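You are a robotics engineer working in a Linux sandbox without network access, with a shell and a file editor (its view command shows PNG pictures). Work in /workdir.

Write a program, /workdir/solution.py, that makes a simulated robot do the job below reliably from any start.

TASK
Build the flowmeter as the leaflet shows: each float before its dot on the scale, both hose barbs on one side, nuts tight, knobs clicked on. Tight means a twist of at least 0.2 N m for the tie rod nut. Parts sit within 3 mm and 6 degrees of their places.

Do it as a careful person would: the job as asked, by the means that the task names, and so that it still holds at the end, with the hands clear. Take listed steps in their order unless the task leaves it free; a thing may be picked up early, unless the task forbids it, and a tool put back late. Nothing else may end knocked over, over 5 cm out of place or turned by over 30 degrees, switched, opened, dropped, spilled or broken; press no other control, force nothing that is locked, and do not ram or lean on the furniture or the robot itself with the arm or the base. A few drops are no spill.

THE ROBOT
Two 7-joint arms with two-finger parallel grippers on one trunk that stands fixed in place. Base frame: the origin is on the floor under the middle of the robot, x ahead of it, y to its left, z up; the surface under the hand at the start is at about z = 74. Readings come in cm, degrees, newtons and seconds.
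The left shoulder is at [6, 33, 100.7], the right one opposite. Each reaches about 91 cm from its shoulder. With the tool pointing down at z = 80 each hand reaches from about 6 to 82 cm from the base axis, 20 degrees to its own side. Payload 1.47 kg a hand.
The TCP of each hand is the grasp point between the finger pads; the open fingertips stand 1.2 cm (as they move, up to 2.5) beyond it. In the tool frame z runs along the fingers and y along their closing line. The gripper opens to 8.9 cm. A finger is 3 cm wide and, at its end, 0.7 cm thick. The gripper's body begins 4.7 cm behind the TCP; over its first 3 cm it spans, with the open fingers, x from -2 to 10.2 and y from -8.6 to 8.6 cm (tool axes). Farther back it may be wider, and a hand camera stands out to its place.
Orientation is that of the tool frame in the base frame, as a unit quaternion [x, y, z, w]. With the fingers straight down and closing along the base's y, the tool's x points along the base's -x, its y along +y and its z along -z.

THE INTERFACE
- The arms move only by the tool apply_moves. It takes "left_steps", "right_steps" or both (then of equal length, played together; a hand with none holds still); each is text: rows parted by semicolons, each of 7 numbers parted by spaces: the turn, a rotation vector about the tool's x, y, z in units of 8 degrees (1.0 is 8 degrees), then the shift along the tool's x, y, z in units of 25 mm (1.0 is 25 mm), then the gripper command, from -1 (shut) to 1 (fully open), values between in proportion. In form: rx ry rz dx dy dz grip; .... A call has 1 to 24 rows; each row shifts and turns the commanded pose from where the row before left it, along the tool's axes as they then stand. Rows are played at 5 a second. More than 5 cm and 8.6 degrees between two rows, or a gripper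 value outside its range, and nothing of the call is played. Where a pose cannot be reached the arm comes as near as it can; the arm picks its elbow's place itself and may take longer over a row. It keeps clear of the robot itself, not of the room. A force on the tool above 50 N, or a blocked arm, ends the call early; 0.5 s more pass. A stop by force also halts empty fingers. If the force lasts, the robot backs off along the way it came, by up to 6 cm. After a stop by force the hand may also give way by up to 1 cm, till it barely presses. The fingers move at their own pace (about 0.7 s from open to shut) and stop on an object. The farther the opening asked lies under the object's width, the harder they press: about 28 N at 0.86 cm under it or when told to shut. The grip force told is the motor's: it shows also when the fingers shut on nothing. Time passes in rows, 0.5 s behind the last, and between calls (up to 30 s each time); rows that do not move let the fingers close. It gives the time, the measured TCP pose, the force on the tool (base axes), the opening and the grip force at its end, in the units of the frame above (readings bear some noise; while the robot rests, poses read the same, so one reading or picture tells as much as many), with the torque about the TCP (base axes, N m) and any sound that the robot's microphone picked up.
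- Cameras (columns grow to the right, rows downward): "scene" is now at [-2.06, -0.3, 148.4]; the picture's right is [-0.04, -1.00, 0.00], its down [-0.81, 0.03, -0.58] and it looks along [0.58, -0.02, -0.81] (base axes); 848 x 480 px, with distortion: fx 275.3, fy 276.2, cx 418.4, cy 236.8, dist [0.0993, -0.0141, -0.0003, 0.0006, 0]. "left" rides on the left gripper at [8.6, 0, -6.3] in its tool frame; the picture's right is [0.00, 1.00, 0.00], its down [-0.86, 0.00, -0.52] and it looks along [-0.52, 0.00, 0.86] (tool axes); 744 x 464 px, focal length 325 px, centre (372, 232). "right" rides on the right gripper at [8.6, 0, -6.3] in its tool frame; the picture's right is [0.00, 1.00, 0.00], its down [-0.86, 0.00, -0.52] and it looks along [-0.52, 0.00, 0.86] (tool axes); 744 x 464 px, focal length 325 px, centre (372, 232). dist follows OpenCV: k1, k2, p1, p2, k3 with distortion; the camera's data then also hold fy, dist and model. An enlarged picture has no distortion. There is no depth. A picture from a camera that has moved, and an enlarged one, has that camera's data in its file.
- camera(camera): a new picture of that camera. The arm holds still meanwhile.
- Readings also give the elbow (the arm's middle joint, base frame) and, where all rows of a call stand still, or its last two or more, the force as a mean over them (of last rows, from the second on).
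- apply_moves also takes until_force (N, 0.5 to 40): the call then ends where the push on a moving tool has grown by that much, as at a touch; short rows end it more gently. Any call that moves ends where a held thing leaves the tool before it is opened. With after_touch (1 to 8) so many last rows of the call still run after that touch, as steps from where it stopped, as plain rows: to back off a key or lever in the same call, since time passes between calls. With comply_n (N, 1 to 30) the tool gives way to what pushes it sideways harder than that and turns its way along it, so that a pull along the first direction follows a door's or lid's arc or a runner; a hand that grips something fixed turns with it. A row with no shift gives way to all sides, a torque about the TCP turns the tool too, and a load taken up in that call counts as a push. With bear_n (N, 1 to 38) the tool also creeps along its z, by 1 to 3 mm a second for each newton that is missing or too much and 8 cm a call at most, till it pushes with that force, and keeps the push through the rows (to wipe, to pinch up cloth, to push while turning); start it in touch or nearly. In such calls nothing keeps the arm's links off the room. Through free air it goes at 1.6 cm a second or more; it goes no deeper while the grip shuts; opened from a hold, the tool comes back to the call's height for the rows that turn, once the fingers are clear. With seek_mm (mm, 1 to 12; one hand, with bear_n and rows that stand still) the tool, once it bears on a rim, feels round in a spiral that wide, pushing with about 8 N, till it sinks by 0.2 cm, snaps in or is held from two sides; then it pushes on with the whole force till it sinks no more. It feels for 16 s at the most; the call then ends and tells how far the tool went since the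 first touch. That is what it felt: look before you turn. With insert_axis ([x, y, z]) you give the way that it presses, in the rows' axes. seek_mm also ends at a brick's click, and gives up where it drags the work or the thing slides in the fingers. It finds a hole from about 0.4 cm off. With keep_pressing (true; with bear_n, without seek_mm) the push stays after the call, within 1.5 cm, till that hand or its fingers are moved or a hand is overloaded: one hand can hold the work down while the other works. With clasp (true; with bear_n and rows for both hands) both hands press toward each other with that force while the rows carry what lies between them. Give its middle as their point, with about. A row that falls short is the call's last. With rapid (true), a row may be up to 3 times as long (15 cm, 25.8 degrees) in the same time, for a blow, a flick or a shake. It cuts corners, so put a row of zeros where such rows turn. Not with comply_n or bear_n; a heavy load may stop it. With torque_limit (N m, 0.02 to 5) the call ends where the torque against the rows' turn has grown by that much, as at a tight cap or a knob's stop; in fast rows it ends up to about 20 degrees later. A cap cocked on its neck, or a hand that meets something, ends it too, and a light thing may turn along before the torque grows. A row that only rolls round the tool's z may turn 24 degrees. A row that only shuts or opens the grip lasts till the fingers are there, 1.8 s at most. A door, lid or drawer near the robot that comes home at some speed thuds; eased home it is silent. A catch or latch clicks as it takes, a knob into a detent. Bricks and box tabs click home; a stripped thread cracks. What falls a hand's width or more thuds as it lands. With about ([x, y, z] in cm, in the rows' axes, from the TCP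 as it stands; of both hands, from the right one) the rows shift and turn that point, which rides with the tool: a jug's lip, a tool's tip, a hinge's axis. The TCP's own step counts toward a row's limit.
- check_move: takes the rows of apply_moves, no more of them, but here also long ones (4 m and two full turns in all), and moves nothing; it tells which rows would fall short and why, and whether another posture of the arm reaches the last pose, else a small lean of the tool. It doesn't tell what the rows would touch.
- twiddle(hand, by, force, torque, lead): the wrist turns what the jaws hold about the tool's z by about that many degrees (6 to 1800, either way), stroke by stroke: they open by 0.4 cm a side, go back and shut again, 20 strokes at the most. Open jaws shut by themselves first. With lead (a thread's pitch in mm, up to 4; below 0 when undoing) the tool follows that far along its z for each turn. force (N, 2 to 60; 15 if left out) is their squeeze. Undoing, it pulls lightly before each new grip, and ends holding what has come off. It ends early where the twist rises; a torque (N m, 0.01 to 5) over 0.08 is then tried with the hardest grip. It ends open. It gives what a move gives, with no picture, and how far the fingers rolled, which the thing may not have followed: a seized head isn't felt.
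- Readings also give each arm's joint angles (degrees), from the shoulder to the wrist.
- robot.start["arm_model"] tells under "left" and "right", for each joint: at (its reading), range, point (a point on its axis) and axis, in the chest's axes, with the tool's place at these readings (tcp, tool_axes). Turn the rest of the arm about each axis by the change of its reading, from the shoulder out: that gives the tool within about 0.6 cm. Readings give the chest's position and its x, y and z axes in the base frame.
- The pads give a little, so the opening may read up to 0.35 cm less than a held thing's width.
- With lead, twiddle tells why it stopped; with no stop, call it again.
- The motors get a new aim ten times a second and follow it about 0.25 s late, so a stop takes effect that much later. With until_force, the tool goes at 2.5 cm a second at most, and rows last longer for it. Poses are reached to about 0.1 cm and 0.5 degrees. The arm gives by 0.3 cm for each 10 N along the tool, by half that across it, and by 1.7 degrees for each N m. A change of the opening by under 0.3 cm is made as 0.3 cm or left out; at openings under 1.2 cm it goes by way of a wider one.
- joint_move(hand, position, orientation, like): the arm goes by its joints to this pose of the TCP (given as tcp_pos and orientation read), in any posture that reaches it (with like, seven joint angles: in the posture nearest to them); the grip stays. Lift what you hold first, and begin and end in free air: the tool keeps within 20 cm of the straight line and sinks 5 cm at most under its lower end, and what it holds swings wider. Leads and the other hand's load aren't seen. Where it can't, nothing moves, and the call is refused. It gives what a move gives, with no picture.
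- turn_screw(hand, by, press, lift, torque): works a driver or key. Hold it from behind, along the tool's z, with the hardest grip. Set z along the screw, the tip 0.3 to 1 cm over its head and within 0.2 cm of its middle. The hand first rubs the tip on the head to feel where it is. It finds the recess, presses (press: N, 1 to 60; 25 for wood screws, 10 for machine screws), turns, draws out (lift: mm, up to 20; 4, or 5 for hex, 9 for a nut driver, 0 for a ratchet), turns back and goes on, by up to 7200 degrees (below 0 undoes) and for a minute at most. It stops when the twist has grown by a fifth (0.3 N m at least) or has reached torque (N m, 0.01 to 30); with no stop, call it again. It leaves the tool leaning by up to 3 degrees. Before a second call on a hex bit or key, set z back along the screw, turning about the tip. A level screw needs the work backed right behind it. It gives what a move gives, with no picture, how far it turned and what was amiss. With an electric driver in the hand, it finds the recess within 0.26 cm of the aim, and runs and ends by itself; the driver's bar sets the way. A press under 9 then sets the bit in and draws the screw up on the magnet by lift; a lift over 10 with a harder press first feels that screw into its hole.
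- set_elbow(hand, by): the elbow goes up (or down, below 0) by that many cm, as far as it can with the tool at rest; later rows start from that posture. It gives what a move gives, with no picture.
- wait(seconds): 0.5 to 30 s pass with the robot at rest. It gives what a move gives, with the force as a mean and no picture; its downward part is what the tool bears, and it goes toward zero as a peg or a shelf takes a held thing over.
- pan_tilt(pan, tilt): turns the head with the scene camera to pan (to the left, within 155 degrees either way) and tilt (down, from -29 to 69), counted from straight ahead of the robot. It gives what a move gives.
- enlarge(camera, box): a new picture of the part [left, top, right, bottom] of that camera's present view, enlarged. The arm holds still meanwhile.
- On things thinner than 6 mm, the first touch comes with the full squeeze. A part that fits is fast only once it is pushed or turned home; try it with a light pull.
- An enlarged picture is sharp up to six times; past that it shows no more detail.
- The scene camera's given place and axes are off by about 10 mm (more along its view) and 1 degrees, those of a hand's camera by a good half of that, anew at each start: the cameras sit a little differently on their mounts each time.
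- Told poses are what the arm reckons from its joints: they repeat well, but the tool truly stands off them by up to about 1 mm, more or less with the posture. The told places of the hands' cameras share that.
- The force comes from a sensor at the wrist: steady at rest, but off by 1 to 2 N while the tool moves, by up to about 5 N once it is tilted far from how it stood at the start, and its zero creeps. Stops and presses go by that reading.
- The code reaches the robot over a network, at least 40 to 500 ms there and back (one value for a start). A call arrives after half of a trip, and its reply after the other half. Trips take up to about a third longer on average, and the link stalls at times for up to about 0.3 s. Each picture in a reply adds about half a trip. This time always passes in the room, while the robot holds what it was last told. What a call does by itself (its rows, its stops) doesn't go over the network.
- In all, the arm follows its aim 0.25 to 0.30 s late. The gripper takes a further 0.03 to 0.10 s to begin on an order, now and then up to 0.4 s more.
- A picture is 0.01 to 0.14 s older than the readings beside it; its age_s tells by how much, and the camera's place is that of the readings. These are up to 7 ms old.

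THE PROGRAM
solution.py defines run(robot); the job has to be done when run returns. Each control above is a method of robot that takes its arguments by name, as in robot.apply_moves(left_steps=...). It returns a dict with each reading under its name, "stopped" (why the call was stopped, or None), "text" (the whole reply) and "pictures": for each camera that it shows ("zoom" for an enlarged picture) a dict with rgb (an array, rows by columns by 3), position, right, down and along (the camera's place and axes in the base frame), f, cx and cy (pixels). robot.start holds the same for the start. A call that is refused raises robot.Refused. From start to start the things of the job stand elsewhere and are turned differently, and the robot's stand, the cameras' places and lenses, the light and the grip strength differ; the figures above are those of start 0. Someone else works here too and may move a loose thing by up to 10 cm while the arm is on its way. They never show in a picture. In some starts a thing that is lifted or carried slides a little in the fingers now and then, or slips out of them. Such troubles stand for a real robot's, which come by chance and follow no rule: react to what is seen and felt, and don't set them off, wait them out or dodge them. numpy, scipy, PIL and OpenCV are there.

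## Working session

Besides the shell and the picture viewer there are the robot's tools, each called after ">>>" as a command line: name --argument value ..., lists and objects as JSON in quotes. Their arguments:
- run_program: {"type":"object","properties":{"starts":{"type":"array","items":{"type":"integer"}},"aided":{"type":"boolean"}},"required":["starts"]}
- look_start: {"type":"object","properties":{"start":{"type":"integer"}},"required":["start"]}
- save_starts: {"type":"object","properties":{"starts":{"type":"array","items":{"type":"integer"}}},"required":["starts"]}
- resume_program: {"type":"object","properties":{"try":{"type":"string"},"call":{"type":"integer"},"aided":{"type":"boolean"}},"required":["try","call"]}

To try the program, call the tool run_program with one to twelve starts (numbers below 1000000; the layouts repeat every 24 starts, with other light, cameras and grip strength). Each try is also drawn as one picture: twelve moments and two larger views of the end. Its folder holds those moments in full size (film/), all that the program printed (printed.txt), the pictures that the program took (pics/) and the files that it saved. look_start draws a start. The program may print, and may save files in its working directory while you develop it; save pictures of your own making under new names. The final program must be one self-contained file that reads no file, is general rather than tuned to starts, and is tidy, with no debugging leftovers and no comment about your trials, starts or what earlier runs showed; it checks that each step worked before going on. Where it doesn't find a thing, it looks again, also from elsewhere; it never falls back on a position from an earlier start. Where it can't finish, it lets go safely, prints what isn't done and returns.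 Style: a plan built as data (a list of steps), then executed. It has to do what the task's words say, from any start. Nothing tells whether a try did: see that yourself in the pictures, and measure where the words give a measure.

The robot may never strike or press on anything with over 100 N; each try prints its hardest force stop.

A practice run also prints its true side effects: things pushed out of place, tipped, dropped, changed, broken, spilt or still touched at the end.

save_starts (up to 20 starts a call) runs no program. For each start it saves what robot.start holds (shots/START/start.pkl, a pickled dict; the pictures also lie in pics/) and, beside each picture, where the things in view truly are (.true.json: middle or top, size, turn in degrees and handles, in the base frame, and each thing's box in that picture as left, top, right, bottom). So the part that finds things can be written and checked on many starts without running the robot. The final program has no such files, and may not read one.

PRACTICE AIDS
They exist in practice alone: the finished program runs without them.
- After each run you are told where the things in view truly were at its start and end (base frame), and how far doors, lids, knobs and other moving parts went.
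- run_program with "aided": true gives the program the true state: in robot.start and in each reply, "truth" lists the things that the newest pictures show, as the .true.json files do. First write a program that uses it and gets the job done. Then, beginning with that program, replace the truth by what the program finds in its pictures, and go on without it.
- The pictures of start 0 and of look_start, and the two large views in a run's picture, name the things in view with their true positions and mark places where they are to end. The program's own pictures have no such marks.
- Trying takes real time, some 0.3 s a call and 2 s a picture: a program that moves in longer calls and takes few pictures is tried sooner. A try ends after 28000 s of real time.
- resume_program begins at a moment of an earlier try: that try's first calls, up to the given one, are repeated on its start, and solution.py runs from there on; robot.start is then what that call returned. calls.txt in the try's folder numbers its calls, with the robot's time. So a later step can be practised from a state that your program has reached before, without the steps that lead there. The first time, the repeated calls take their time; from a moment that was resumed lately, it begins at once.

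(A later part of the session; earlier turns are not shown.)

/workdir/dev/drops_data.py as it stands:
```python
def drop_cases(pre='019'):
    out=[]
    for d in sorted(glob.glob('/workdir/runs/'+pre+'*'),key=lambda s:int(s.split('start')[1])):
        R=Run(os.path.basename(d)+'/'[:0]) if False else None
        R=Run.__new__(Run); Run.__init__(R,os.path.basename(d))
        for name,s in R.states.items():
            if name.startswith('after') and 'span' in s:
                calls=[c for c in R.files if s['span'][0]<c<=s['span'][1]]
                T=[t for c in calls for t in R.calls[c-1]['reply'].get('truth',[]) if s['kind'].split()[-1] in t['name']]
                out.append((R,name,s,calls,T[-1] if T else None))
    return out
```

```bash
cd /workdir; sed -n 1,275p src/01_geometry.py | grep -n "def joined" ; sed -n 100,275p src/01_geometry.py; cat dev/hooks.py
```

```text
264:def joined(pairs):


def apart(a, b):
    """The distance and the angle between two poses."""
    return np.linalg.norm(a[:3, 3] - b[:3, 3]), np.linalg.norm(rotation_vector(inverse(a) @ b))


def between(a, b, share):
    return frame(a[:3, 3] + share * (b[:3, 3] - a[:3, 3]), (a @ turn(rotation_vector(inverse(a) @ b), share))[:3, :3])


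def segment(a, b, step):
    """Points along a straight edge, with their directions."""
    a, b = np.asarray(a, float), np.asarray(b, float)
    count = max(2, int(np.linalg.norm(b - a) / step + 0.37))
    along = (np.arange(count)[:, None] + 0.5) / count
    return a + along * (b - a), np.tile(unit(b - a), (count, 1))


def circle(radius, height, step):
    count = max(12, int(2 * np.pi * radius / step + 0.37))
    angle = np.arange(count) * 2 * np.pi / count
    cos, sin = np.cos(angle), np.sin(angle)
    return (np.column_stack([radius * cos, radius * sin, np.full(count, height)]),
            np.column_stack([-sin, cos, np.zeros(count)]))


class Box:
    """A solid. Unless it is edged its edges are not looked for; if it is clear it hides nothing."""

    def __init__(self, xs, ys, zs, pose=np.eye(4), edged=True, clear=False):
        self.low, self.high = np.sort([xs, ys, zs], axis=1).T.astype(float)
        self.pose, self.edged, self.clear = pose, edged, clear

    def distance(self, points):
        out = np.maximum(self.low - points, points - self.high)
        return np.linalg.norm(np.maximum(out, 0), axis=-1) + np.minimum(out.max(-1), 0)

    def edges(self, eye, step):
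        corners = grid(*zip(self.low, self.high))
        return [segment(corners[a], corners[a | bit], step) for a in range(8) for bit in (1, 2, 4) if not a & bit]

    def surface(self, step):
        points = grid(*(spaced(low, high, step) for low, high in zip(self.low, self.high)))
        return points[self.distance(points) > -1e-6]


class Lathe:
    """A solid turned about z. Its profile lists (radius, height) anticlockwise."""

    def __init__(self, profile, pose=np.eye(4), edged=True, clear=False):
        self.profile = np.array(profile, float)
        self.pose, self.edged, self.clear = pose, edged, clear
        self.sides = [(a, b) for a, b in zip(self.profile, np.roll(self.profile, -1, 0)) if a[0] or b[0]]
        radius, height = self.profile.T
        self.low = np.array([-radius.max(), -radius.max(), height.min()])
        self.high = np.array([radius.max(), radius.max(), height.max()])

    def distance(self, points):
        radius, height = np.hypot(points[..., 0], points[..., 1]), points[..., 2]
        nearest, inside = np.full(radius.shape, np.inf), np.zeros(radius.shape, bool)
        for a, b in self.sides:
            (dr, dh), r, h = b - a, radius - a[0], height - a[1]
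            along = np.clip((r * dr + h * dh) / (dr * dr + dh * dh), 0, 1)
            nearest = np.minimum(nearest, (r - along * dr) ** 2 + (h - along * dh) ** 2)
            if dh:
                inside ^= ((a[1] > height) != (b[1] > height)) & (r < h * dr / dh)
        return np.sqrt(nearest) * np.where(inside, -1, 1)

    def edges(self, eye, step):
        found = [circle(radius, height, step) for radius, height in self.profile if radius]
        bearing, away = np.arctan2(eye[1], eye[0]), np.hypot(eye[0], eye[1])
        for a, b in self.sides:
            dr, dh = b - a
            if dh > 0 and abs(cos := (a[0] + dr / dh * (eye[2] - a[1])) / (away + 1e-9)) < 1:
                for angle in (bearing - np.arccos(cos), bearing + np.arccos(cos)):
                    out = np.array([np.cos(angle), np.sin(angle), 0])
                    found.append(segment(a[0] * out + a[1] * Z, b[0] * out + b[1] * Z, step))
        return found

    def surface(self, step):
        return np.vstack([circle(*(a + share * (b - a)), step)[0] for a, b in self.sides
                          for share in spaced(0, 1, step / np.linalg.norm(b - a))[1:]])


def cylinder(radius, bottom, top, pose=np.eye(4), **options):
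    return Lathe([(0, bottom), (radius, bottom), (radius, top), (0, top)], pose, **options)


class Ring:
    """A round edge on a surface."""

    def __init__(self, radius, pose):
        self.radius, self.pose = radius, pose

    def edges(self, eye, step):
        return [circle(self.radius, 0.0, step)]


class Line:
    """Straight edges on a surface, from point to point."""

    def __init__(self, *points, pose=np.eye(4)):
        self.points, self.pose = points, pose

    def edges(self, eye, step):
        return [segment(a, b, step) for a, b in zip(self.points, self.points[1:])]


def oblong(xs, ys, pose):
    return Line(*[(xs[i], ys[j], 0) for i, j in ((0, 0), (1, 0), (1, 1), (0, 1), (0, 0))], pose=pose)


class Shape:
    """Solids, and marks on them that show as further edges."""

    def __init__(self, solids, marks=()):
        self.solids, self.marks = list(solids), list(marks)
        self.opaque = [solid for solid in self.solids if not solid.clear]
        self.corners = np.vstack([carry(s.pose, grid(*zip(s.low, s.high))) for s in self.solids])
        self.low, self.high = self.corners.min(0), self.corners.max(0)
        self.middle, self.radius = (self.low + self.high) / 2, np.linalg.norm(self.high - self.low) / 2

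    @cached_property
    def hulls(self):
        """For each solid, points that span it."""
        return [carry(s.pose, s.surface(30.0 if isinstance(s, Box) else 0.6)) for s in self.solids]

    @cached_property
    def cloud(self):
        """Points all over the surface."""
        return np.vstack([carry(s.pose, s.surface(max(0.6, self.radius / 25))) for s in self.solids])

    def distance(self, points, solids=None):
        return np.min([s.distance((points - s.pose[:3, 3]) @ s.pose[:3, :3]) for s in solids or self.solids], axis=0)

    def edges(self, eye, step):
        """Points on all edges and outlines as seen from eye, their directions, and which lie on marks."""
        points, directions, marked = [], [], []
        for piece in [solid for solid in self.solids if solid.edged] + self.marks:
            for p, d in piece.edges(carry(inverse(piece.pose), eye), step):
                points.append(carry(piece.pose, p))
                directions.append(d @ piece.pose[:3, :3].T)
                marked.append(np.full(len(p), piece in self.marks))
        return np.vstack(points), np.vstack(directions), np.concatenate(marked)

    def hides(self, points, eye, first=0.03):
        """Whether the shape stands between each point and the eye."""
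        hidden = np.zeros(len(points), bool)
        rays, length = unit(eye - points), np.linalg.norm(eye - points, axis=1)
        nearest = np.einsum("ij,ij->i", self.middle - points, rays)
        miss = np.linalg.norm(points + np.maximum(nearest, 0)[:, None] * rays - self.middle, axis=1)
        gone, end = np.maximum(first, nearest - self.radius), np.minimum(length, nearest + self.radius)
        live = np.flatnonzero(miss < self.radius)
        for count in range(40):
            if not len(live) or not self.opaque:
                break
            gap = self.distance(points[live] + gone[live, None] * rays[live], self.opaque)
            hidden[live] = gap < -0.003
            gone[live] += np.maximum(gap, 0.02 + 0.015 * count)
            live = live[~hidden[live] & (gone[live] < end[live])]
        return hidden


def joined(pairs):
    """One shape made of several, given as (shape, pose) pairs."""
    def moved(piece, pose):
        piece = copy.copy(piece)
        piece.pose = pose @ piece.pose
        return piece

    return Shape([moved(solid, pose) for shape, pose in pairs for solid in shape.solids],
                 [moved(mark, pose) for shape, pose in pairs for mark in shape.marks])


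# DEV hooks
import pickle, base64, zlib, time, builtins, traceback
np.set_printoptions(precision=2, suppress=True, linewidth=200)
_B = [None]; _REC = []; _LOG = []; _LOGGING = [False]
def extra(reply):
    return [l[:120] for l in reply['text'].split('\n') if l and not l.startswith(('left', 'right', 'time_s', 'chest', 'head pan'))]
def _fmt(a):
    if isinstance(a, Fit): return 'sup %.2f/%d' % (a.support, a.tested)
    if isinstance(a, Transfer): return '%s %s cost %.1f lean %.0f/%.0f pick %s hdg %.0f/%.0f hold %s to %s' % (a.arm.side, a.thing.kind.name, a.cost, lean_of(a.pick), lean_of(a.place), a.pick[:3, 3], heading_of(a.pick[:3, 0]), heading_of(a.place[:3, 0]), a.hold[:3, 3], a.place[:3, 3])
    if isinstance(a, np.ndarray) and a.shape == (4, 4): return '%s rot %s' % (a[:3, 3], rotation_vector(a).round(1))
    return str(a)
def _stamp():
    return '[%d %.0fs]' % (len(_REC), _B[0].link.readings['time_s']) if _B[0] else ''
def log(*a):
    line = ' '.join(['  ', _stamp(), *map(_fmt, a)])
    _LOG.append(line)
    if _LOGGING[0]: builtins.print(line)
def print(*a, **k):
    if _B[0]:
        _LOG.append('!! ' + _stamp() + ' ' + ' '.join(map(str, a))); a = (_stamp(), *a)
    builtins.print(*a, **k)
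_KINDS = {k.name: k for k in SMALL + LARGE + [TUBE, SCALE, GUARD]}
def _dump(b, full=True):
    T = b.bench.things; seats = [s.seat for s in PLAN]
    ix = lambda t: next((k for k, o in enumerate(T) if o is t), None)
    return dict(calls=len(_REC), things=[(t.kind.name, t.pose.copy(), ix(t.on), next((k for k, s in enumerate(seats) if s and s.place == t.seat.place), None) if t.seat else None, t.lost, t.fallen) for t in T],
                bare=np.packbits(b.bench.bare) if full else None, rim=b.bench.rim, dots={x: k.name for x, k in b.bench.dots.items()}, ahead=b.ahead, lasts={k.name: p for k, p in b.bench.last.items() if k.name in _KINDS},
                loads=[a.load and (a.load.kind.name, a.load.pose.copy()) for a in b.arms],
                arms=[dict(aim=a.aim, opening=a.opening, parked=a.parked, mount=a.mount, table=a.table, lens=a.lens) for a in b.arms])
def _load(b, d):
    T = [Thing(_KINDS[n], p, None, None if s is None else PLAN[s].seat, *l) for n, p, o, s, *l in d['things']]
    for t, e in zip(T, d['things']): t.on = None if e[2] is None else T[e[2]]
    b.bench.things = T; b.bench.rim = d['rim']; b.bench.dots = {x: _KINDS[n] for x, n in d.get('dots', {}).items()}; b.ahead = d['ahead']; b.watch = None
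    b.bench.last = {_KINDS[n]: p for n, p in d.get('lasts', {}).items()}
    if 'last' in d: b.bench.last[_KINDS[d['kind']]] = d['last']
    if d['bare'] is not None: b.bench.bare = np.unpackbits(d['bare'])[:len(GROUND)] > 0
    for a, e in zip(b.arms, d['arms']): a.__dict__.update(e)
_STATES = {}
def mark(b, step):
    _STATES[step.name] = _dump(b)
    _LOG.append('== %s  call %d  t %.0f cpu %.0f' % (step.name, len(_REC), b.link.readings['time_s'], time.process_time()))
_call = Link.call
def _rec_call(self, control, **kw):
    r = _call(self, control, **kw)
    e = {k: v for k, v in r.items() if k not in ('pictures', 'arm_model')}
    e['pictures'] = {c: {**{k: v for k, v in p.items() if k != 'rgb'}, 'sum': int(np.asarray(p['rgb'], np.int64).sum())} for c, p in r.get('pictures', {}).items()}
    _REC.append(dict(control=control, kw=kw, reply=e, aims=[a.aim for a in _B[0].arms], state=_dump(_B[0], False) if control in ('camera', 'enlarge') else None))
    x = [l for l in extra(r) if control in ('apply_moves', 'set_elbow', 'joint_move') and 'changed by as much' not in l]
    if x: log('  robot:', x)
    return r
Link.call = _rec_call
def begin(b, plan):
    _B[0] = b
    if RESUME:
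        d = pickle.loads(zlib.decompress(base64.b64decode(RESUME))); _load(b, d)
        if 'last' in d:
            for a in b.arms: a.aim, a.opening, a.parked = a.pose, a.width, False
    names = [s.name for s in plan]
    return [s for s in plan[names.index(FIRST.replace('after ', '')) if FIRST else 0:names.index(LAST) + 1 if LAST else None] if not any(s.name.startswith(k) for k in SKIP)]
_run = run
def run(robot):
    t = time.process_time()
    try:
        _run(robot)
    except Exception:
        print(traceback.format_exc()[-900:])
    finally:
        b = _B[0]; _STATES['end'] = _dump(b)
        print('END cpu %.0f' % (time.process_time() - t))
        start = {k: v for k, v in robot.start.items() if k != 'pictures'}
        open('log.txt', 'w').write('\n'.join(_LOG) + '\n')
        pickle.dump(dict(start=start, calls=_REC, states=_STATES, opts=(RESUME, FIRST, LAST, SKIP)), open('rec.pkl', 'wb'))
def told(b, kind):
    T = [t for t in b.link.readings.get('truth', []) if kind.name in t['name']]
    return 'TRUTH %s' % [(t['centre'], t['tilt']) for t in T] if T else ''
```

```bash
cd /workdir; grep -v 'tumbled\|stops so far\|locate\|trued' runs/032_start93/log.txt | sed -n '/== float 2/,/== float stop 1/p' | cut -c1-220 | head -70
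```

```text
== float 2  call 257  t 632 cpu 120
   [259 638s] examine red float sup 0.84/103 [76.3  36.48 73.98] rot [0. 0. 0.] TRUTH [([76.3, 36.5, 75.1], 0)]
   [259 638s] plan left red float cost 2.9 lean 7/7 pick [76.06 36.48 77.37] hdg -0/-37 hold [-0.2   0.    3.39] to [62.01 -8.55 89.84]
   [263 646s] grip red float 1.21 27.8 [-0.2  0.1 -0.2]
   [264 648s] route 99 [np.float64(5.4), np.float64(18.7), np.float64(18.7)]
   [268 657s] hold red float sup 0.86/267 [ 0.11  0.   -0.09] rot [-0.  -0.5  0. ]
   [268 657s] hold red float sup 0.89/255 [ 0.37  0.   -0.58] rot [0.1 7.1 0. ]
   [268 657s] refit base sup 0.89/2235 [ 0.04 -0.01 -0.01] rot [-0.2 -0.3  0. ]
   [268 657s] mouth flow tube sup 0.90/260 [-0.01 -0.04  0.  ] rot [ 0. -0. -0.]
!! [270 666s] float 2: the left hand did not arrive: it fell short
!! [270 666s] float 2: there is no free way for the hand
!! [270 666s] float 2: there is no free way for the hand
!! [270 666s] float 2: there is no free way for the hand
!! [270 666s] float 2: there is no free way for the hand
!! [270 666s] float 2: there is no free way for the hand
!! [270 666s] float 2: there is no free way for the hand
!! [270 666s] float 2: there is no free way for the hand
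!! [270 666s] float 2: there is no free way for the hand
!! [270 666s] float 2: there is no free way for the hand
!! [270 666s] float 2: there is no free way for the hand
!! [270 666s] float 2: there is no free way for the hand
!! [270 666s] RESULT float 2 False
== float 3  call 275  t 689 cpu 135
   [278 696s] refit base sup 0.90/1226 [0.03 0.22 0.1 ] rot [ 0.3 -0.1 -0.1]
   [279 696s] float 0.0
   [281 702s] refit base sup 0.90/1543 [-0.  -0.1 -0.1] rot [-0.1  0.1  0. ]
   [282 702s] float 0.0
   [284 708s] refit base sup 0.90/1506 [ 0.   -0.01  0.11] rot [-0.1  0.1 -0. ]
   [285 708s] float 0.0
   [294 731s] examine gold float sup 0.84/102 [80.71 29.22 74.  ] rot [0. 0. 0.] TRUTH [([80.7, 29.3, 75.1], 0)]
   [294 731s] plan left gold float cost 3.7 lean 30/30 pick [80.49 29.22 77.78] hdg -0/-52 hold [-1.7   0.    3.38] to [ 63.67 -12.01  90.31]
   [297 737s] grip gold float 1.16 27.5 [-0.3 -0.2  0.3]
   [298 739s] route 99 [np.float64(5.7), np.float64(19.2), np.float64(19.1)]
   [302 747s] hold gold float sup 0.91/185 [ 0.14 -0.   -0.11] rot [-0.5  0.1 -0. ]
   [302 747s] hold gold float sup 0.91/186 [ 0.14 -0.   -0.13] rot [-0.4  0.2 -0. ]
   [302 747s] refit base sup 0.89/1206 [ 0.06 -0.03 -0.09] rot [-0.1 -0.3  0.2]
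   [302 747s] mouth flow tube sup 0.81/154 [-0.07 -0.02  0.  ] rot [-0. -0. -0.]
   [304 757s]   felt [-0.04 -0.04  0.1 ] [0.4 0.2 0. ]
   [307 760s] float 0.09523809523809523
   [310 767s] refit base sup 0.71/1395 [0.25 0.04 0.19] rot [ 0.2 -0.   0.6]
   [311 767s] float 0.6428571428571429
== float stop 1  call 311  t 767 cpu 151
```

```bash
cd /workdir; grep -v 'tumbled\|stops so far\|locate\|trued' runs/032_start95/log.txt | sed -n '/== seal cup 1/,/== flow tube 2/p' | cut -c1-200 | head -120
```

```text
== seal cup 1  call 15  t 40 cpu 16
   [17 52s] examine seal cup sup 0.97/273 [ 41.72 -51.34  74.02] rot [0. 0. 0.] TRUTH [([61.2, 1.8, 75.1], 0), ([41.7, -51.4, 75.1], 0), ([35.5, -15.4, 75.1], 0)]
   [17 52s] plan right seal cup cost 5.1 lean 23/23 pick [ 41.44 -51.18  78.2 ] hdg -30/15 hold [1.89 0.   3.74] to [ 48.73 -16.99  80.73]
   [20 58s] grip seal cup 0.0 22.5 [ 0.2 -0.5 -0.6]
!! [21 59s] seal cup 1: the fingers did not close on the seal cup
   [26 72s] examine seal cup sup 0.97/271 [ 40.37 -60.6   73.99] rot [0. 0. 0.] TRUTH [([61.2, 1.8, 75.1], 0), ([40.4, -60.6, 75.1], 0), ([35.5, -15.4, 75.1], 0)]
   [26 72s] plan right seal cup cost 5.1 lean 23/23 pick [ 40.15 -60.38  78.17] hdg -45/14 hold [1.89 0.   3.74] to [ 48.97 -16.92  80.73]
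   [29 78s] grip seal cup 1.86 27.8 [ 0.  -0.9  2.3]
   [31 81s] route 99 [np.float64(6.2), np.float64(19.9), np.float64(10.1)]
   [33 91s]   robot: ['stopped in row 17 (right hand): the held thing left the tool; the commanded pose is now the measured one']
!! [33 91s] seal cup 1: the right hand did not arrive: stopped in row 17 (right hand): the held thing left the tool; the commanded pose is now the measured one
   [37 98s] crossing 0.9213131245498122 [ 49.05 -16.82  78.18]
   [41 106s] crossing 0.9292978075480124 [ 49.08 -16.86  78.08]
   [42 106s] fallen seal cup (np.float64(0.95), 39) (np.float64(0.95), 39) (np.float64(0.87), 141) (np.float64(0.87), 141)
   [42 106s] study seal cup sup 0.95/752 [ 48.98 -16.88  78.28] 39 TRUTH [([61.2, 1.8, 75.1], 0), ([48.9, -16.9, 78.2], 39), ([35.5, -15.4, 75.1], 0)]
!! [44 113s] seal cup 1: there is no way to get at the seal cup
   [51 154s] crossing 0.01637742366586773 [79.62 63.18 72.25]
   [69 209s] examine seal cup sup 0.95/275 [ 35.46 -15.35  74.02] rot [0. 0. 0.] TRUTH [([61.2, 1.8, 75.1], 0), ([48.9, -16.9, 78.2], 39), ([35.5, -15.4, 75.1], 0)]
   [69 209s] plan right seal cup cost 7.2 lean 23/23 pick [ 35.37 -15.65  78.2 ] hdg 75/14 hold [1.89 0.   3.74] to [ 49.   -16.94  80.73]
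   [73 217s] grip seal cup 1.86 27.7 [-0.5  0.7  3.1]
   [74 218s] route 99 [np.float64(6.2), np.float64(19.7), np.float64(10.2)]
   [77 224s] hold seal cup sup 0.89/555 [-0.06 -0.04  0.06] rot [-0.7  0.9  0. ]
   [77 224s] hold seal cup sup 0.89/556 [-0.06 -0.04  0.06] rot [-0.7  0.9 -0. ]
   [77 224s] refit base sup 0.94/1453 [-0.09  0.    0.07] rot [ 0.2 -0.3 -0.2]
!! [78 230s] seal cup 1: the right hand did not arrive: it fell short
   [79 231s] route 5 [np.float64(12.1), np.float64(12.1), np.float64(10.1)]
   [82 234s] hold seal cup sup 0.90/551 [-0.   -0.    0.01] rot [-0.1  0.3 -0. ]
   [82 234s] hold seal cup sup 0.90/551 [-0.   -0.    0.01] rot [-0.1  0.3 -0. ]
   [82 234s] refit base sup 0.96/1466 [0.07 0.02 0.09] rot [-0.2  0.1 -0.1]
   [86 244s]   felt [0.08 0.06 1.2 ] [-5.4 -1.2 -0.8]
   [87 245s] route 5 [np.float64(12.2), np.float64(12.2), np.float64(10.2)]
   [90 247s] hold seal cup sup 0.75/544 [ 0.4  -0.01  0.3 ] rot [-0.2 -4.5  0. ]
   [90 247s] hold seal cup sup 0.82/569 [ 0.52 -0.01  0.33] rot [ -0.1 -12.   -0. ]
   [90 247s] refit base sup 0.93/1470 [-0.04  0.01 -0.1 ] rot [-0.  -0.1  0.1]
   [93 256s]   felt [ 0.   -0.02  1.82] [-0.4 -0.2  1. ]
   [94 257s] route 5 [np.float64(12.2), np.float64(12.2), np.float64(9.8)]
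   [97 260s] hold seal cup sup 0.79/623 [0.07 0.02 0.02] rot [ 0.2 -4.7  0. ]
   [97 260s] hold seal cup sup 0.90/643 [0.06 0.01 0.11] rot [ -0.1 -10.4   0. ]
   [97 260s] refit base sup 0.95/1499 [-0.03 -0.04  0.01] rot [ 0.3 -0.  -0.1]
   [100 268s]   felt [-0.02 -0.02  2.06] [-0.1 -0.4  0.7]
   [101 269s] route 5 [np.float64(11.7), np.float64(11.7), np.float64(9.5)]
   [104 271s] hold seal cup sup 0.88/642 [-0.05 -0.    0.02] rot [0.  0.8 0. ]
   [104 271s] hold seal cup sup 0.88/655 [-0.02 -0.01 -0.03] rot [0.3 1.4 0. ]
   [104 271s] refit base sup 0.97/1523 [ 0.   -0.01  0.02] rot [ 0.  -0.1  0.1]
   [108 280s]   felt [ 0.04 -0.03  2.02] [-0.1 -0.4  1.2]
   [109 282s] route 5 [np.float64(11.5), np.float64(11.5), np.float64(9.5)]
   [112 284s] hold seal cup sup 0.88/640 [ 0.01  0.01 -0.  ] rot [ 0.1 -0.  -0. ]
   [112 284s] hold seal cup sup 0.88/640 [ 0.01  0.   -0.01] rot [ 0.1  0.1 -0. ]
   [112 284s] refit base sup 0.97/1523 [0.03 0.03 0.02] rot [-0.1  0.1  0. ]
   [117 294s]   felt [-0.13 -0.02  2.02] [ 0.6 -0.6  1.8]
   [118 295s] route 5 [np.float64(11.5), np.float64(11.5), np.float64(9.5)]
   [121 298s] hold seal cup sup 0.88/646 [-0.02 -0.   -0.  ] rot [ 0.1  0.7 -0. ]
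   [121 298s] hold seal cup sup 0.88/647 [-0.02 -0.   -0.01] rot [ 0.1  0.7 -0. ]
   [121 298s] refit base sup 0.98/1517 [-0.05 -0.05 -0.03] rot [0.1 0.1 0. ]
   [126 309s]   felt [ 0.04 -0.01  1.93] [-0.5 -0.4  1.5]
   [127 310s] route 5 [np.float64(11.5), np.float64(11.5), np.float64(9.5)]
   [130 313s] hold seal cup sup 0.88/648 [ 0.04 -0.   -0.  ] rot [-0.1 -1.   0. ]
   [130 313s] hold seal cup sup 0.89/651 [ 0.06 -0.01 -0.04] rot [ 0.2 -0.5  0. ]
   [130 313s] refit base sup 0.97/1511 [0.03 0.01 0.02] rot [-0.  -0.1  0. ]
   [134 322s]   felt [-0.03 -0.    2.01] [-0.6 -0.3  1.4]
!! [135 323s] seal cup 1: the seal cup does not go in
   [135 323s] route 99 [np.float64(20.5), np.float64(6.3), np.float64(6.3)]
   [139 331s] hold seal cup sup 0.95/673 [ 0.11 -0.01  0.1 ] rot [ 0.1 -2.9 -0. ]
   [139 331s] hold seal cup sup 0.94/672 [ 0.11 -0.01  0.1 ] rot [ 0.1 -2.9 -0. ]
   [141 336s]   felt [-0.02 -0.03  0.09] [ 0.5 -0.3  0.1]
   [145 345s] examine seal cup sup 0.96/274 [ 54.31 -46.48  74.1 ] rot [0. 0. 0.] TRUTH [([61.2, 1.8, 75.1], 0), ([49.2, -16.9, 77.3], 0), ([54.2, -46.5, 75.1], 0)]
   [145 345s] plan right seal cup cost 11.3 lean 23/22 pick [ 54.15 -46.2   78.33] hdg -60/14 hold [1.91 0.   3.79] to [ 48.88 -16.97  80.85]
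   [149 352s] grip seal cup 1.82 27.6 [ 0.  -0.6  1. ]
   [150 354s] route 99 [np.float64(6.3), np.float64(19.8), np.float64(10.2)]
   [154 363s] hold seal cup sup 0.95/553 [-0.09  0.01  0.01] rot [ 0.2  0.3 -0. ]
   [154 363s] hold seal cup sup 0.95/553 [-0.09  0.01  0.01] rot [ 0.2  0.3 -0. ]
   [154 363s] refit base sup 0.94/1601 [ 0.01 -0.01 -0.04] rot [-0.4  0.2 -0.2]
   [159 374s]   felt [0.05 0.1  1.88] [-0.1 -0.1  5.8]
   [160 375s] route 3 [np.float64(12.2), np.float64(12.2), np.float64(10.2)]
   [163 378s] hold seal cup sup 0.94/555 [-0.01  0.    0.03] rot [0.  0.4 0. ]
   [163 378s] hold seal cup sup 0.94/555 [-0.01  0.    0.03] rot [ 0.   0.4 -0. ]
   [163 378s] refit base sup 0.92/1515 [0.   0.02 0.04] rot [-0.1 -0.1 -0. ]
   [168 389s]   felt [-0.11 -0.01  1.58] [-0.3 -0.1  4.9]
   [169 390s] route 3 [np.float64(12.2), np.float64(12.2), np.float64(10.2)]
   [172 393s] hold seal cup sup 0.95/552 [-0.02 -0.01  0.02] rot [-0.2 -0.1  0. ]
   [172 393s] hold seal cup sup 0.95/552 [-0.02 -0.01  0.02] rot [-0.2 -0.1  0. ]
   [172 393s] refit base sup 0.92/1505 [-0.02 -0.02 -0.01] rot [0.1 0.  0. ]
   [177 403s]   felt [0.08 0.05 1.89] [-1.6  0.   8.3]
   [178 405s] route 3 [np.float64(12.1), np.float64(12.1), np.float64(10.1)]
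   [181 407s] hold seal cup sup 0.96/553 [-0.01  0.01  0.02] rot [0.2 0.8 0. ]
   [181 407s] hold seal cup sup 0.96/553 [-0.01  0.01  0.02] rot [0.2 0.8 0. ]
   [181 407s] refit base sup 0.92/1505 [-0.02  0.01  0.01] rot [0.1 0.1 0.1]
   [186 418s]   felt [ 0.02 -0.02  1.58] [ 0.5 -1.9  5.7]
   [187 420s] route 3 [np.float64(12.1), np.float64(12.1), np.float64(10.1)]
   [190 422s] hold seal cup sup 0.96/551 [-0.01 -0.01  0.01] rot [-0.   0.5  0. ]
   [190 422s] hold seal cup sup 0.96/551 [-0.01 -0.01  0.01] rot [-0.1  0.5  0. ]
   [190 422s] refit base sup 0.93/1592 [ 0.02 -0.02 -0.01] rot [-0.2 -0.2 -0.2]
   [193 432s]   felt [ 0.02 -0.12  1.67] [-0.8  0.1  5.9]
   [194 433s] route 3 [np.float64(12.1), np.float64(12.1), np.float64(10.1)]
   [197 435s] hold seal cup sup 0.95/550 [-0.04 -0.    0.06] rot [-0.1  0.3  0. ]
   [197 435s] hold seal cup sup 0.95/551 [-0.04 -0.    0.06] rot [-0.1  0.4  0. ]
   [197 435s] refit base sup 0.93/1600 [0.01 0.05 0.03] rot [0.1 0.2 0.1]
   [199 444s]   felt [0.03 0.02 1.58] [-1.  -0.3  4.6]
   [200 445s] route 3 [np.float64(12.1), np.float64(12.1), np.float64(10.1)]
   [203 447s] hold seal cup sup 0.95/547 [ 0.05 -0.   -0.01] rot [-0.  -0.6  0. ]
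   [203 447s] hold seal cup sup 0.95/547 [ 0.05 -0.   -0.01] rot [-0.  -0.6  0. ]
   [203 447s] refit base sup 0.93/1496 [ 0.02 -0.04  0.01] rot [-0.  -0.  -0.1]
   [208 459s]   felt [0.07 0.03 1.54] [-0.3 -0.6  4.9]
!! [209 461s] seal cup 1: the seal cup does not go in
   [209 461s] route 3 [np.float64(12.1), np.float64(12.1), np.float64(10.1)]
   [212 463s] hold seal cup sup 0.96/548 [-0.05 -0.    0.01] rot [-0.  1. -0.]
   [212 463s] hold seal cup sup 0.96/549 [-0.05 -0.    0.01] rot [-0.  1. -0.]
   [212 463s] refit base sup 0.92/1514 [-0.02  0.02 -0.02] rot [-0.1 -0.1 -0. ]
   [215 472s]   felt [-0.01  0.02  1.69] [0.9 0.5 1.1]
   [216 473s] route 3 [np.float64(12.2), np.float64(12.2), np.float64(10.1)]
   [219 476s] hold seal cup sup 0.95/548 [0.   0.01 0.03] rot [ 0.1 -0.   0. ]
   [219 476s] hold seal cup sup 0.95/547 [0.   0.   0.03] rot [ 0.1 -0.  -0. ]
   [219 476s] refit base sup 0.93/1580 [ 0.   -0.01 -0.02] rot [ 0.1 -0.1  0. ]
   [222 485s]   felt [0.02 0.02 1.62] [-1.  -0.3  4.6]
   [223 486s] route 3 [np.float64(12.0), np.float64(12.0), np.float64(10.0)]
   [226 489s] hold seal cup sup 0.95/548 [ 0.01 -0.01 -0.  ] rot [-0.1 -0.   0. ]
   [226 489s] hold seal cup sup 0.95/548 [ 0.02 -0.01 -0.  ] rot [-0.1 -0.1 -0. ]
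   [226 489s] refit base sup 0.92/1605 [ 0.02  0.02 -0.01] rot [0.  0.  0.1]
   [231 499s]   felt [-0.04  0.05  1.8 ] [-1.5 -0.9  6.5]
   [232 501s] route 3 [np.float64(12.0), np.float64(12.0), np.float64(10.0)]
```

```bash
cd /workdir; cat dev/calls.py; python dev/calls.py 032_start93 left 268 276 | cut -c1-260; python dev/calls.py 032_start95 right 76 80 | cut -c1-260;  python dev/calls.py 032_start95 right 42 46 | cut -c1-260
```

```text
exec(open('/workdir/dev/fake.py').read())
R=Run(sys.argv[1]); side=sys.argv[2]
for i in range(int(sys.argv[3]),int(sys.argv[4])+1):
    c=R.calls[i-1]; r=c['reply']; aim=c['aims'][side=='right']
    if side+'_tcp_pos' not in r: print(i,c['control']); continue
    print(i,c['control'],{k:(v if not isinstance(v,str) else '%d rows'%(v.count(';')+1)) for k,v in c['kw'].items()},r.get('stopped'),r.get(side+'_tcp_pos'),aim[:3,3],r.get(side+'_force'),r.get(side+'_joint angles'),r.get(side+'_width'), 'err',np.round(apart(aim,R.tool(i,side)),2))
268 enlarge
269 apply_moves {'left_steps': '1 rows'} None [62.65, -8.96, 93.25] [62.805 -9.051 93.251] [0.2, 0.4, 0.3] [35.1, 64.8, 7.1, 22.5, -6.5, 92.1, 1.0] 1.21 err [0.18 0.53]
270 apply_moves {'left_steps': '2 rows'} None [62.59, -8.95, 93.17] [62.805 -9.051 91.501] [-0.4, 0.2, -0.4] [35.2, 64.8, 7.1, 22.6, -6.6, 92.1, 0.9] 1.21 err [1.69 0.38]
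271 apply_moves {'left_steps': '24 rows', 'until_force': 3} stopped in row 11 (left hand): the force on the tool changed by as much as was asked; the commanded pose now lies on the row's line, as far along as the tool got [62.65, -8.92, 89.6] [62.59  -8.95  83
272 apply_moves {'left_steps': '1 rows'} None [62.65, -8.92, 89.62] [62.65 -8.92 89.6 ] [0.0, -0.1, 0.2] [35.5, 57.8, 2.8, 41.1, -2.5, 80.5, 0.4] 1.77 err [0.02 0.  ]
273 apply_moves {'left_steps': '6 rows'} None [62.62, -8.95, 92.51] [62.65 -8.92 92.6 ] [-0.1, 0.1, -0.2] [35.8, 61.2, 2.7, 30.2, -2.5, 88.0, 0.2] 1.77 err [0.1  0.14]
274 apply_moves {'left_steps': '24 rows'} None [31.99, 72.64, 106.09] [ 32.161  72.759 106.088] [-0.2, -0.2, -0.4] [-23.3, -1.3, -32.9, 102.7, -1.1, 78.4, 0.8] 1.77 err [0.21 0.37]
275 apply_moves {'left_steps': '4 rows'} None [14.41, 73.98, 106.02] [ 14.514  74.15  106.   ] [0.4, 0.2, -0.8] [-33.5, -16.0, -39.1, 114.1, -10.1, 78.5, 8.9] 1.77 err [0.2  0.28]
276 set_elbow {'hand': '1 rows', 'by': 25} None [14.39, 74.01, 106.11] [ 14.41  73.98 106.02] [-0.1, 0.0, -0.3] [-33.5, -15.9, -39.1, 113.9, -10.2, 78.6, 8.9] 1.77 err [0.1  0.23]
76 camera
77 enlarge
78 apply_moves {'right_steps': '2 rows'} None [49.21, -16.8, 83.42] [ 48.934 -16.899  82.389] [-4.1, -2.1, 22.5] [9.4, 25.9, 11.9, 104.0, -3.4, 73.3, 8.5] 1.86 err [1.07 0.39]
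79 apply_moves {'right_steps': '2 rows'} None [49.25, -16.79, 83.59] [ 49.21  -16.8    84.151] [1.1, 0.0, 10.3] [9.3, 25.6, 12.0, 104.2, -3.3, 73.2, 8.4] 1.86 err [0.56 0.32]
80 apply_moves {'right_steps': '7 rows'} None [49.07, -16.91, 84.12] [ 48.934 -16.899  84.139] [4.4, 1.4, 6.3] [9.2, 24.6, 11.9, 104.7, -2.8, 73.5, 8.5] 1.86 err [0.14 0.72]
42 enlarge
43 apply_moves {'right_steps': '6 rows'} None [49.17, -16.94, 96.44] [ 49.15 -16.96  96.5 ] [0.2, -0.4, 0.1] [14.1, -1.3, 6.4, 118.9, -0.2, 62.7, 35.8] 2.47 err [0.07 0.49]
44 camera
45 apply_moves {'right_steps': '1 rows'} None [49.16, -16.95, 96.44] [ 49.17 -16.94  96.5 ] [0.1, 0.0, 0.0] [14.1, -1.4, 6.4, 119.0, -0.2, 62.5, 35.7] 2.47 err [0.06 0.2 ]
46 apply_moves {'right_steps': '6 rows'} None [49.16, -16.93, 96.55] [ 49.15 -16.96  96.5 ] [0.2, -0.1, -0.1] [13.3, -1.6, 7.0, 119.0, 0.3, 62.5, 80.3] 2.47 err [0.06 0.15]
```

```bash
cd /workdir; cat dev/t22.py | head -40; ls runs | tail -30
```

```text
exec(open('/workdir/dev/fake.py').read()); exec(open('/workdir/dev/drops_data.py').read())
C=drop_cases(); ims=[]
for k in map(int,sys.argv[1:]):
    R,name,s,calls,T=C[k]
    B=R.bench(name); kind=_KINDS[s['kind']]
    V=[R.view(c) for c in calls[:4]]
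    print(k,name,T['centre'],T['tilt'],T['yaw'],'last',carry(s['last'],kind.shape.middle),[(t.kind.name,t.middle.round(1)) for t in B.things if t.kind in PLATES])
    [v.picture.heed_chill() for v in V if kind in PLATES]
    f=fit_tumbled(V,kind,s['last'],B); print(_LOG[-1]); print(carry(f.pose,kind.shape.middle),f.support)
    ims+=[draw(v,[(kind.shape,f.pose)]) for v in V]
save('t22',ims,4,500)
019_start112
019_start116
019_start119
019_start96
019_start98
019_start99
020_start82
021_start82
022_start111
023_start111
024_start111
025_start111
026_start111
027_start106
028_start96
029_start102
030_start111
031_start109
032_start72
032_start74
032_start76
032_start78
032_start81
032_start83
032_start85
032_start87
032_start89
032_start91
032_start93
032_start95
```

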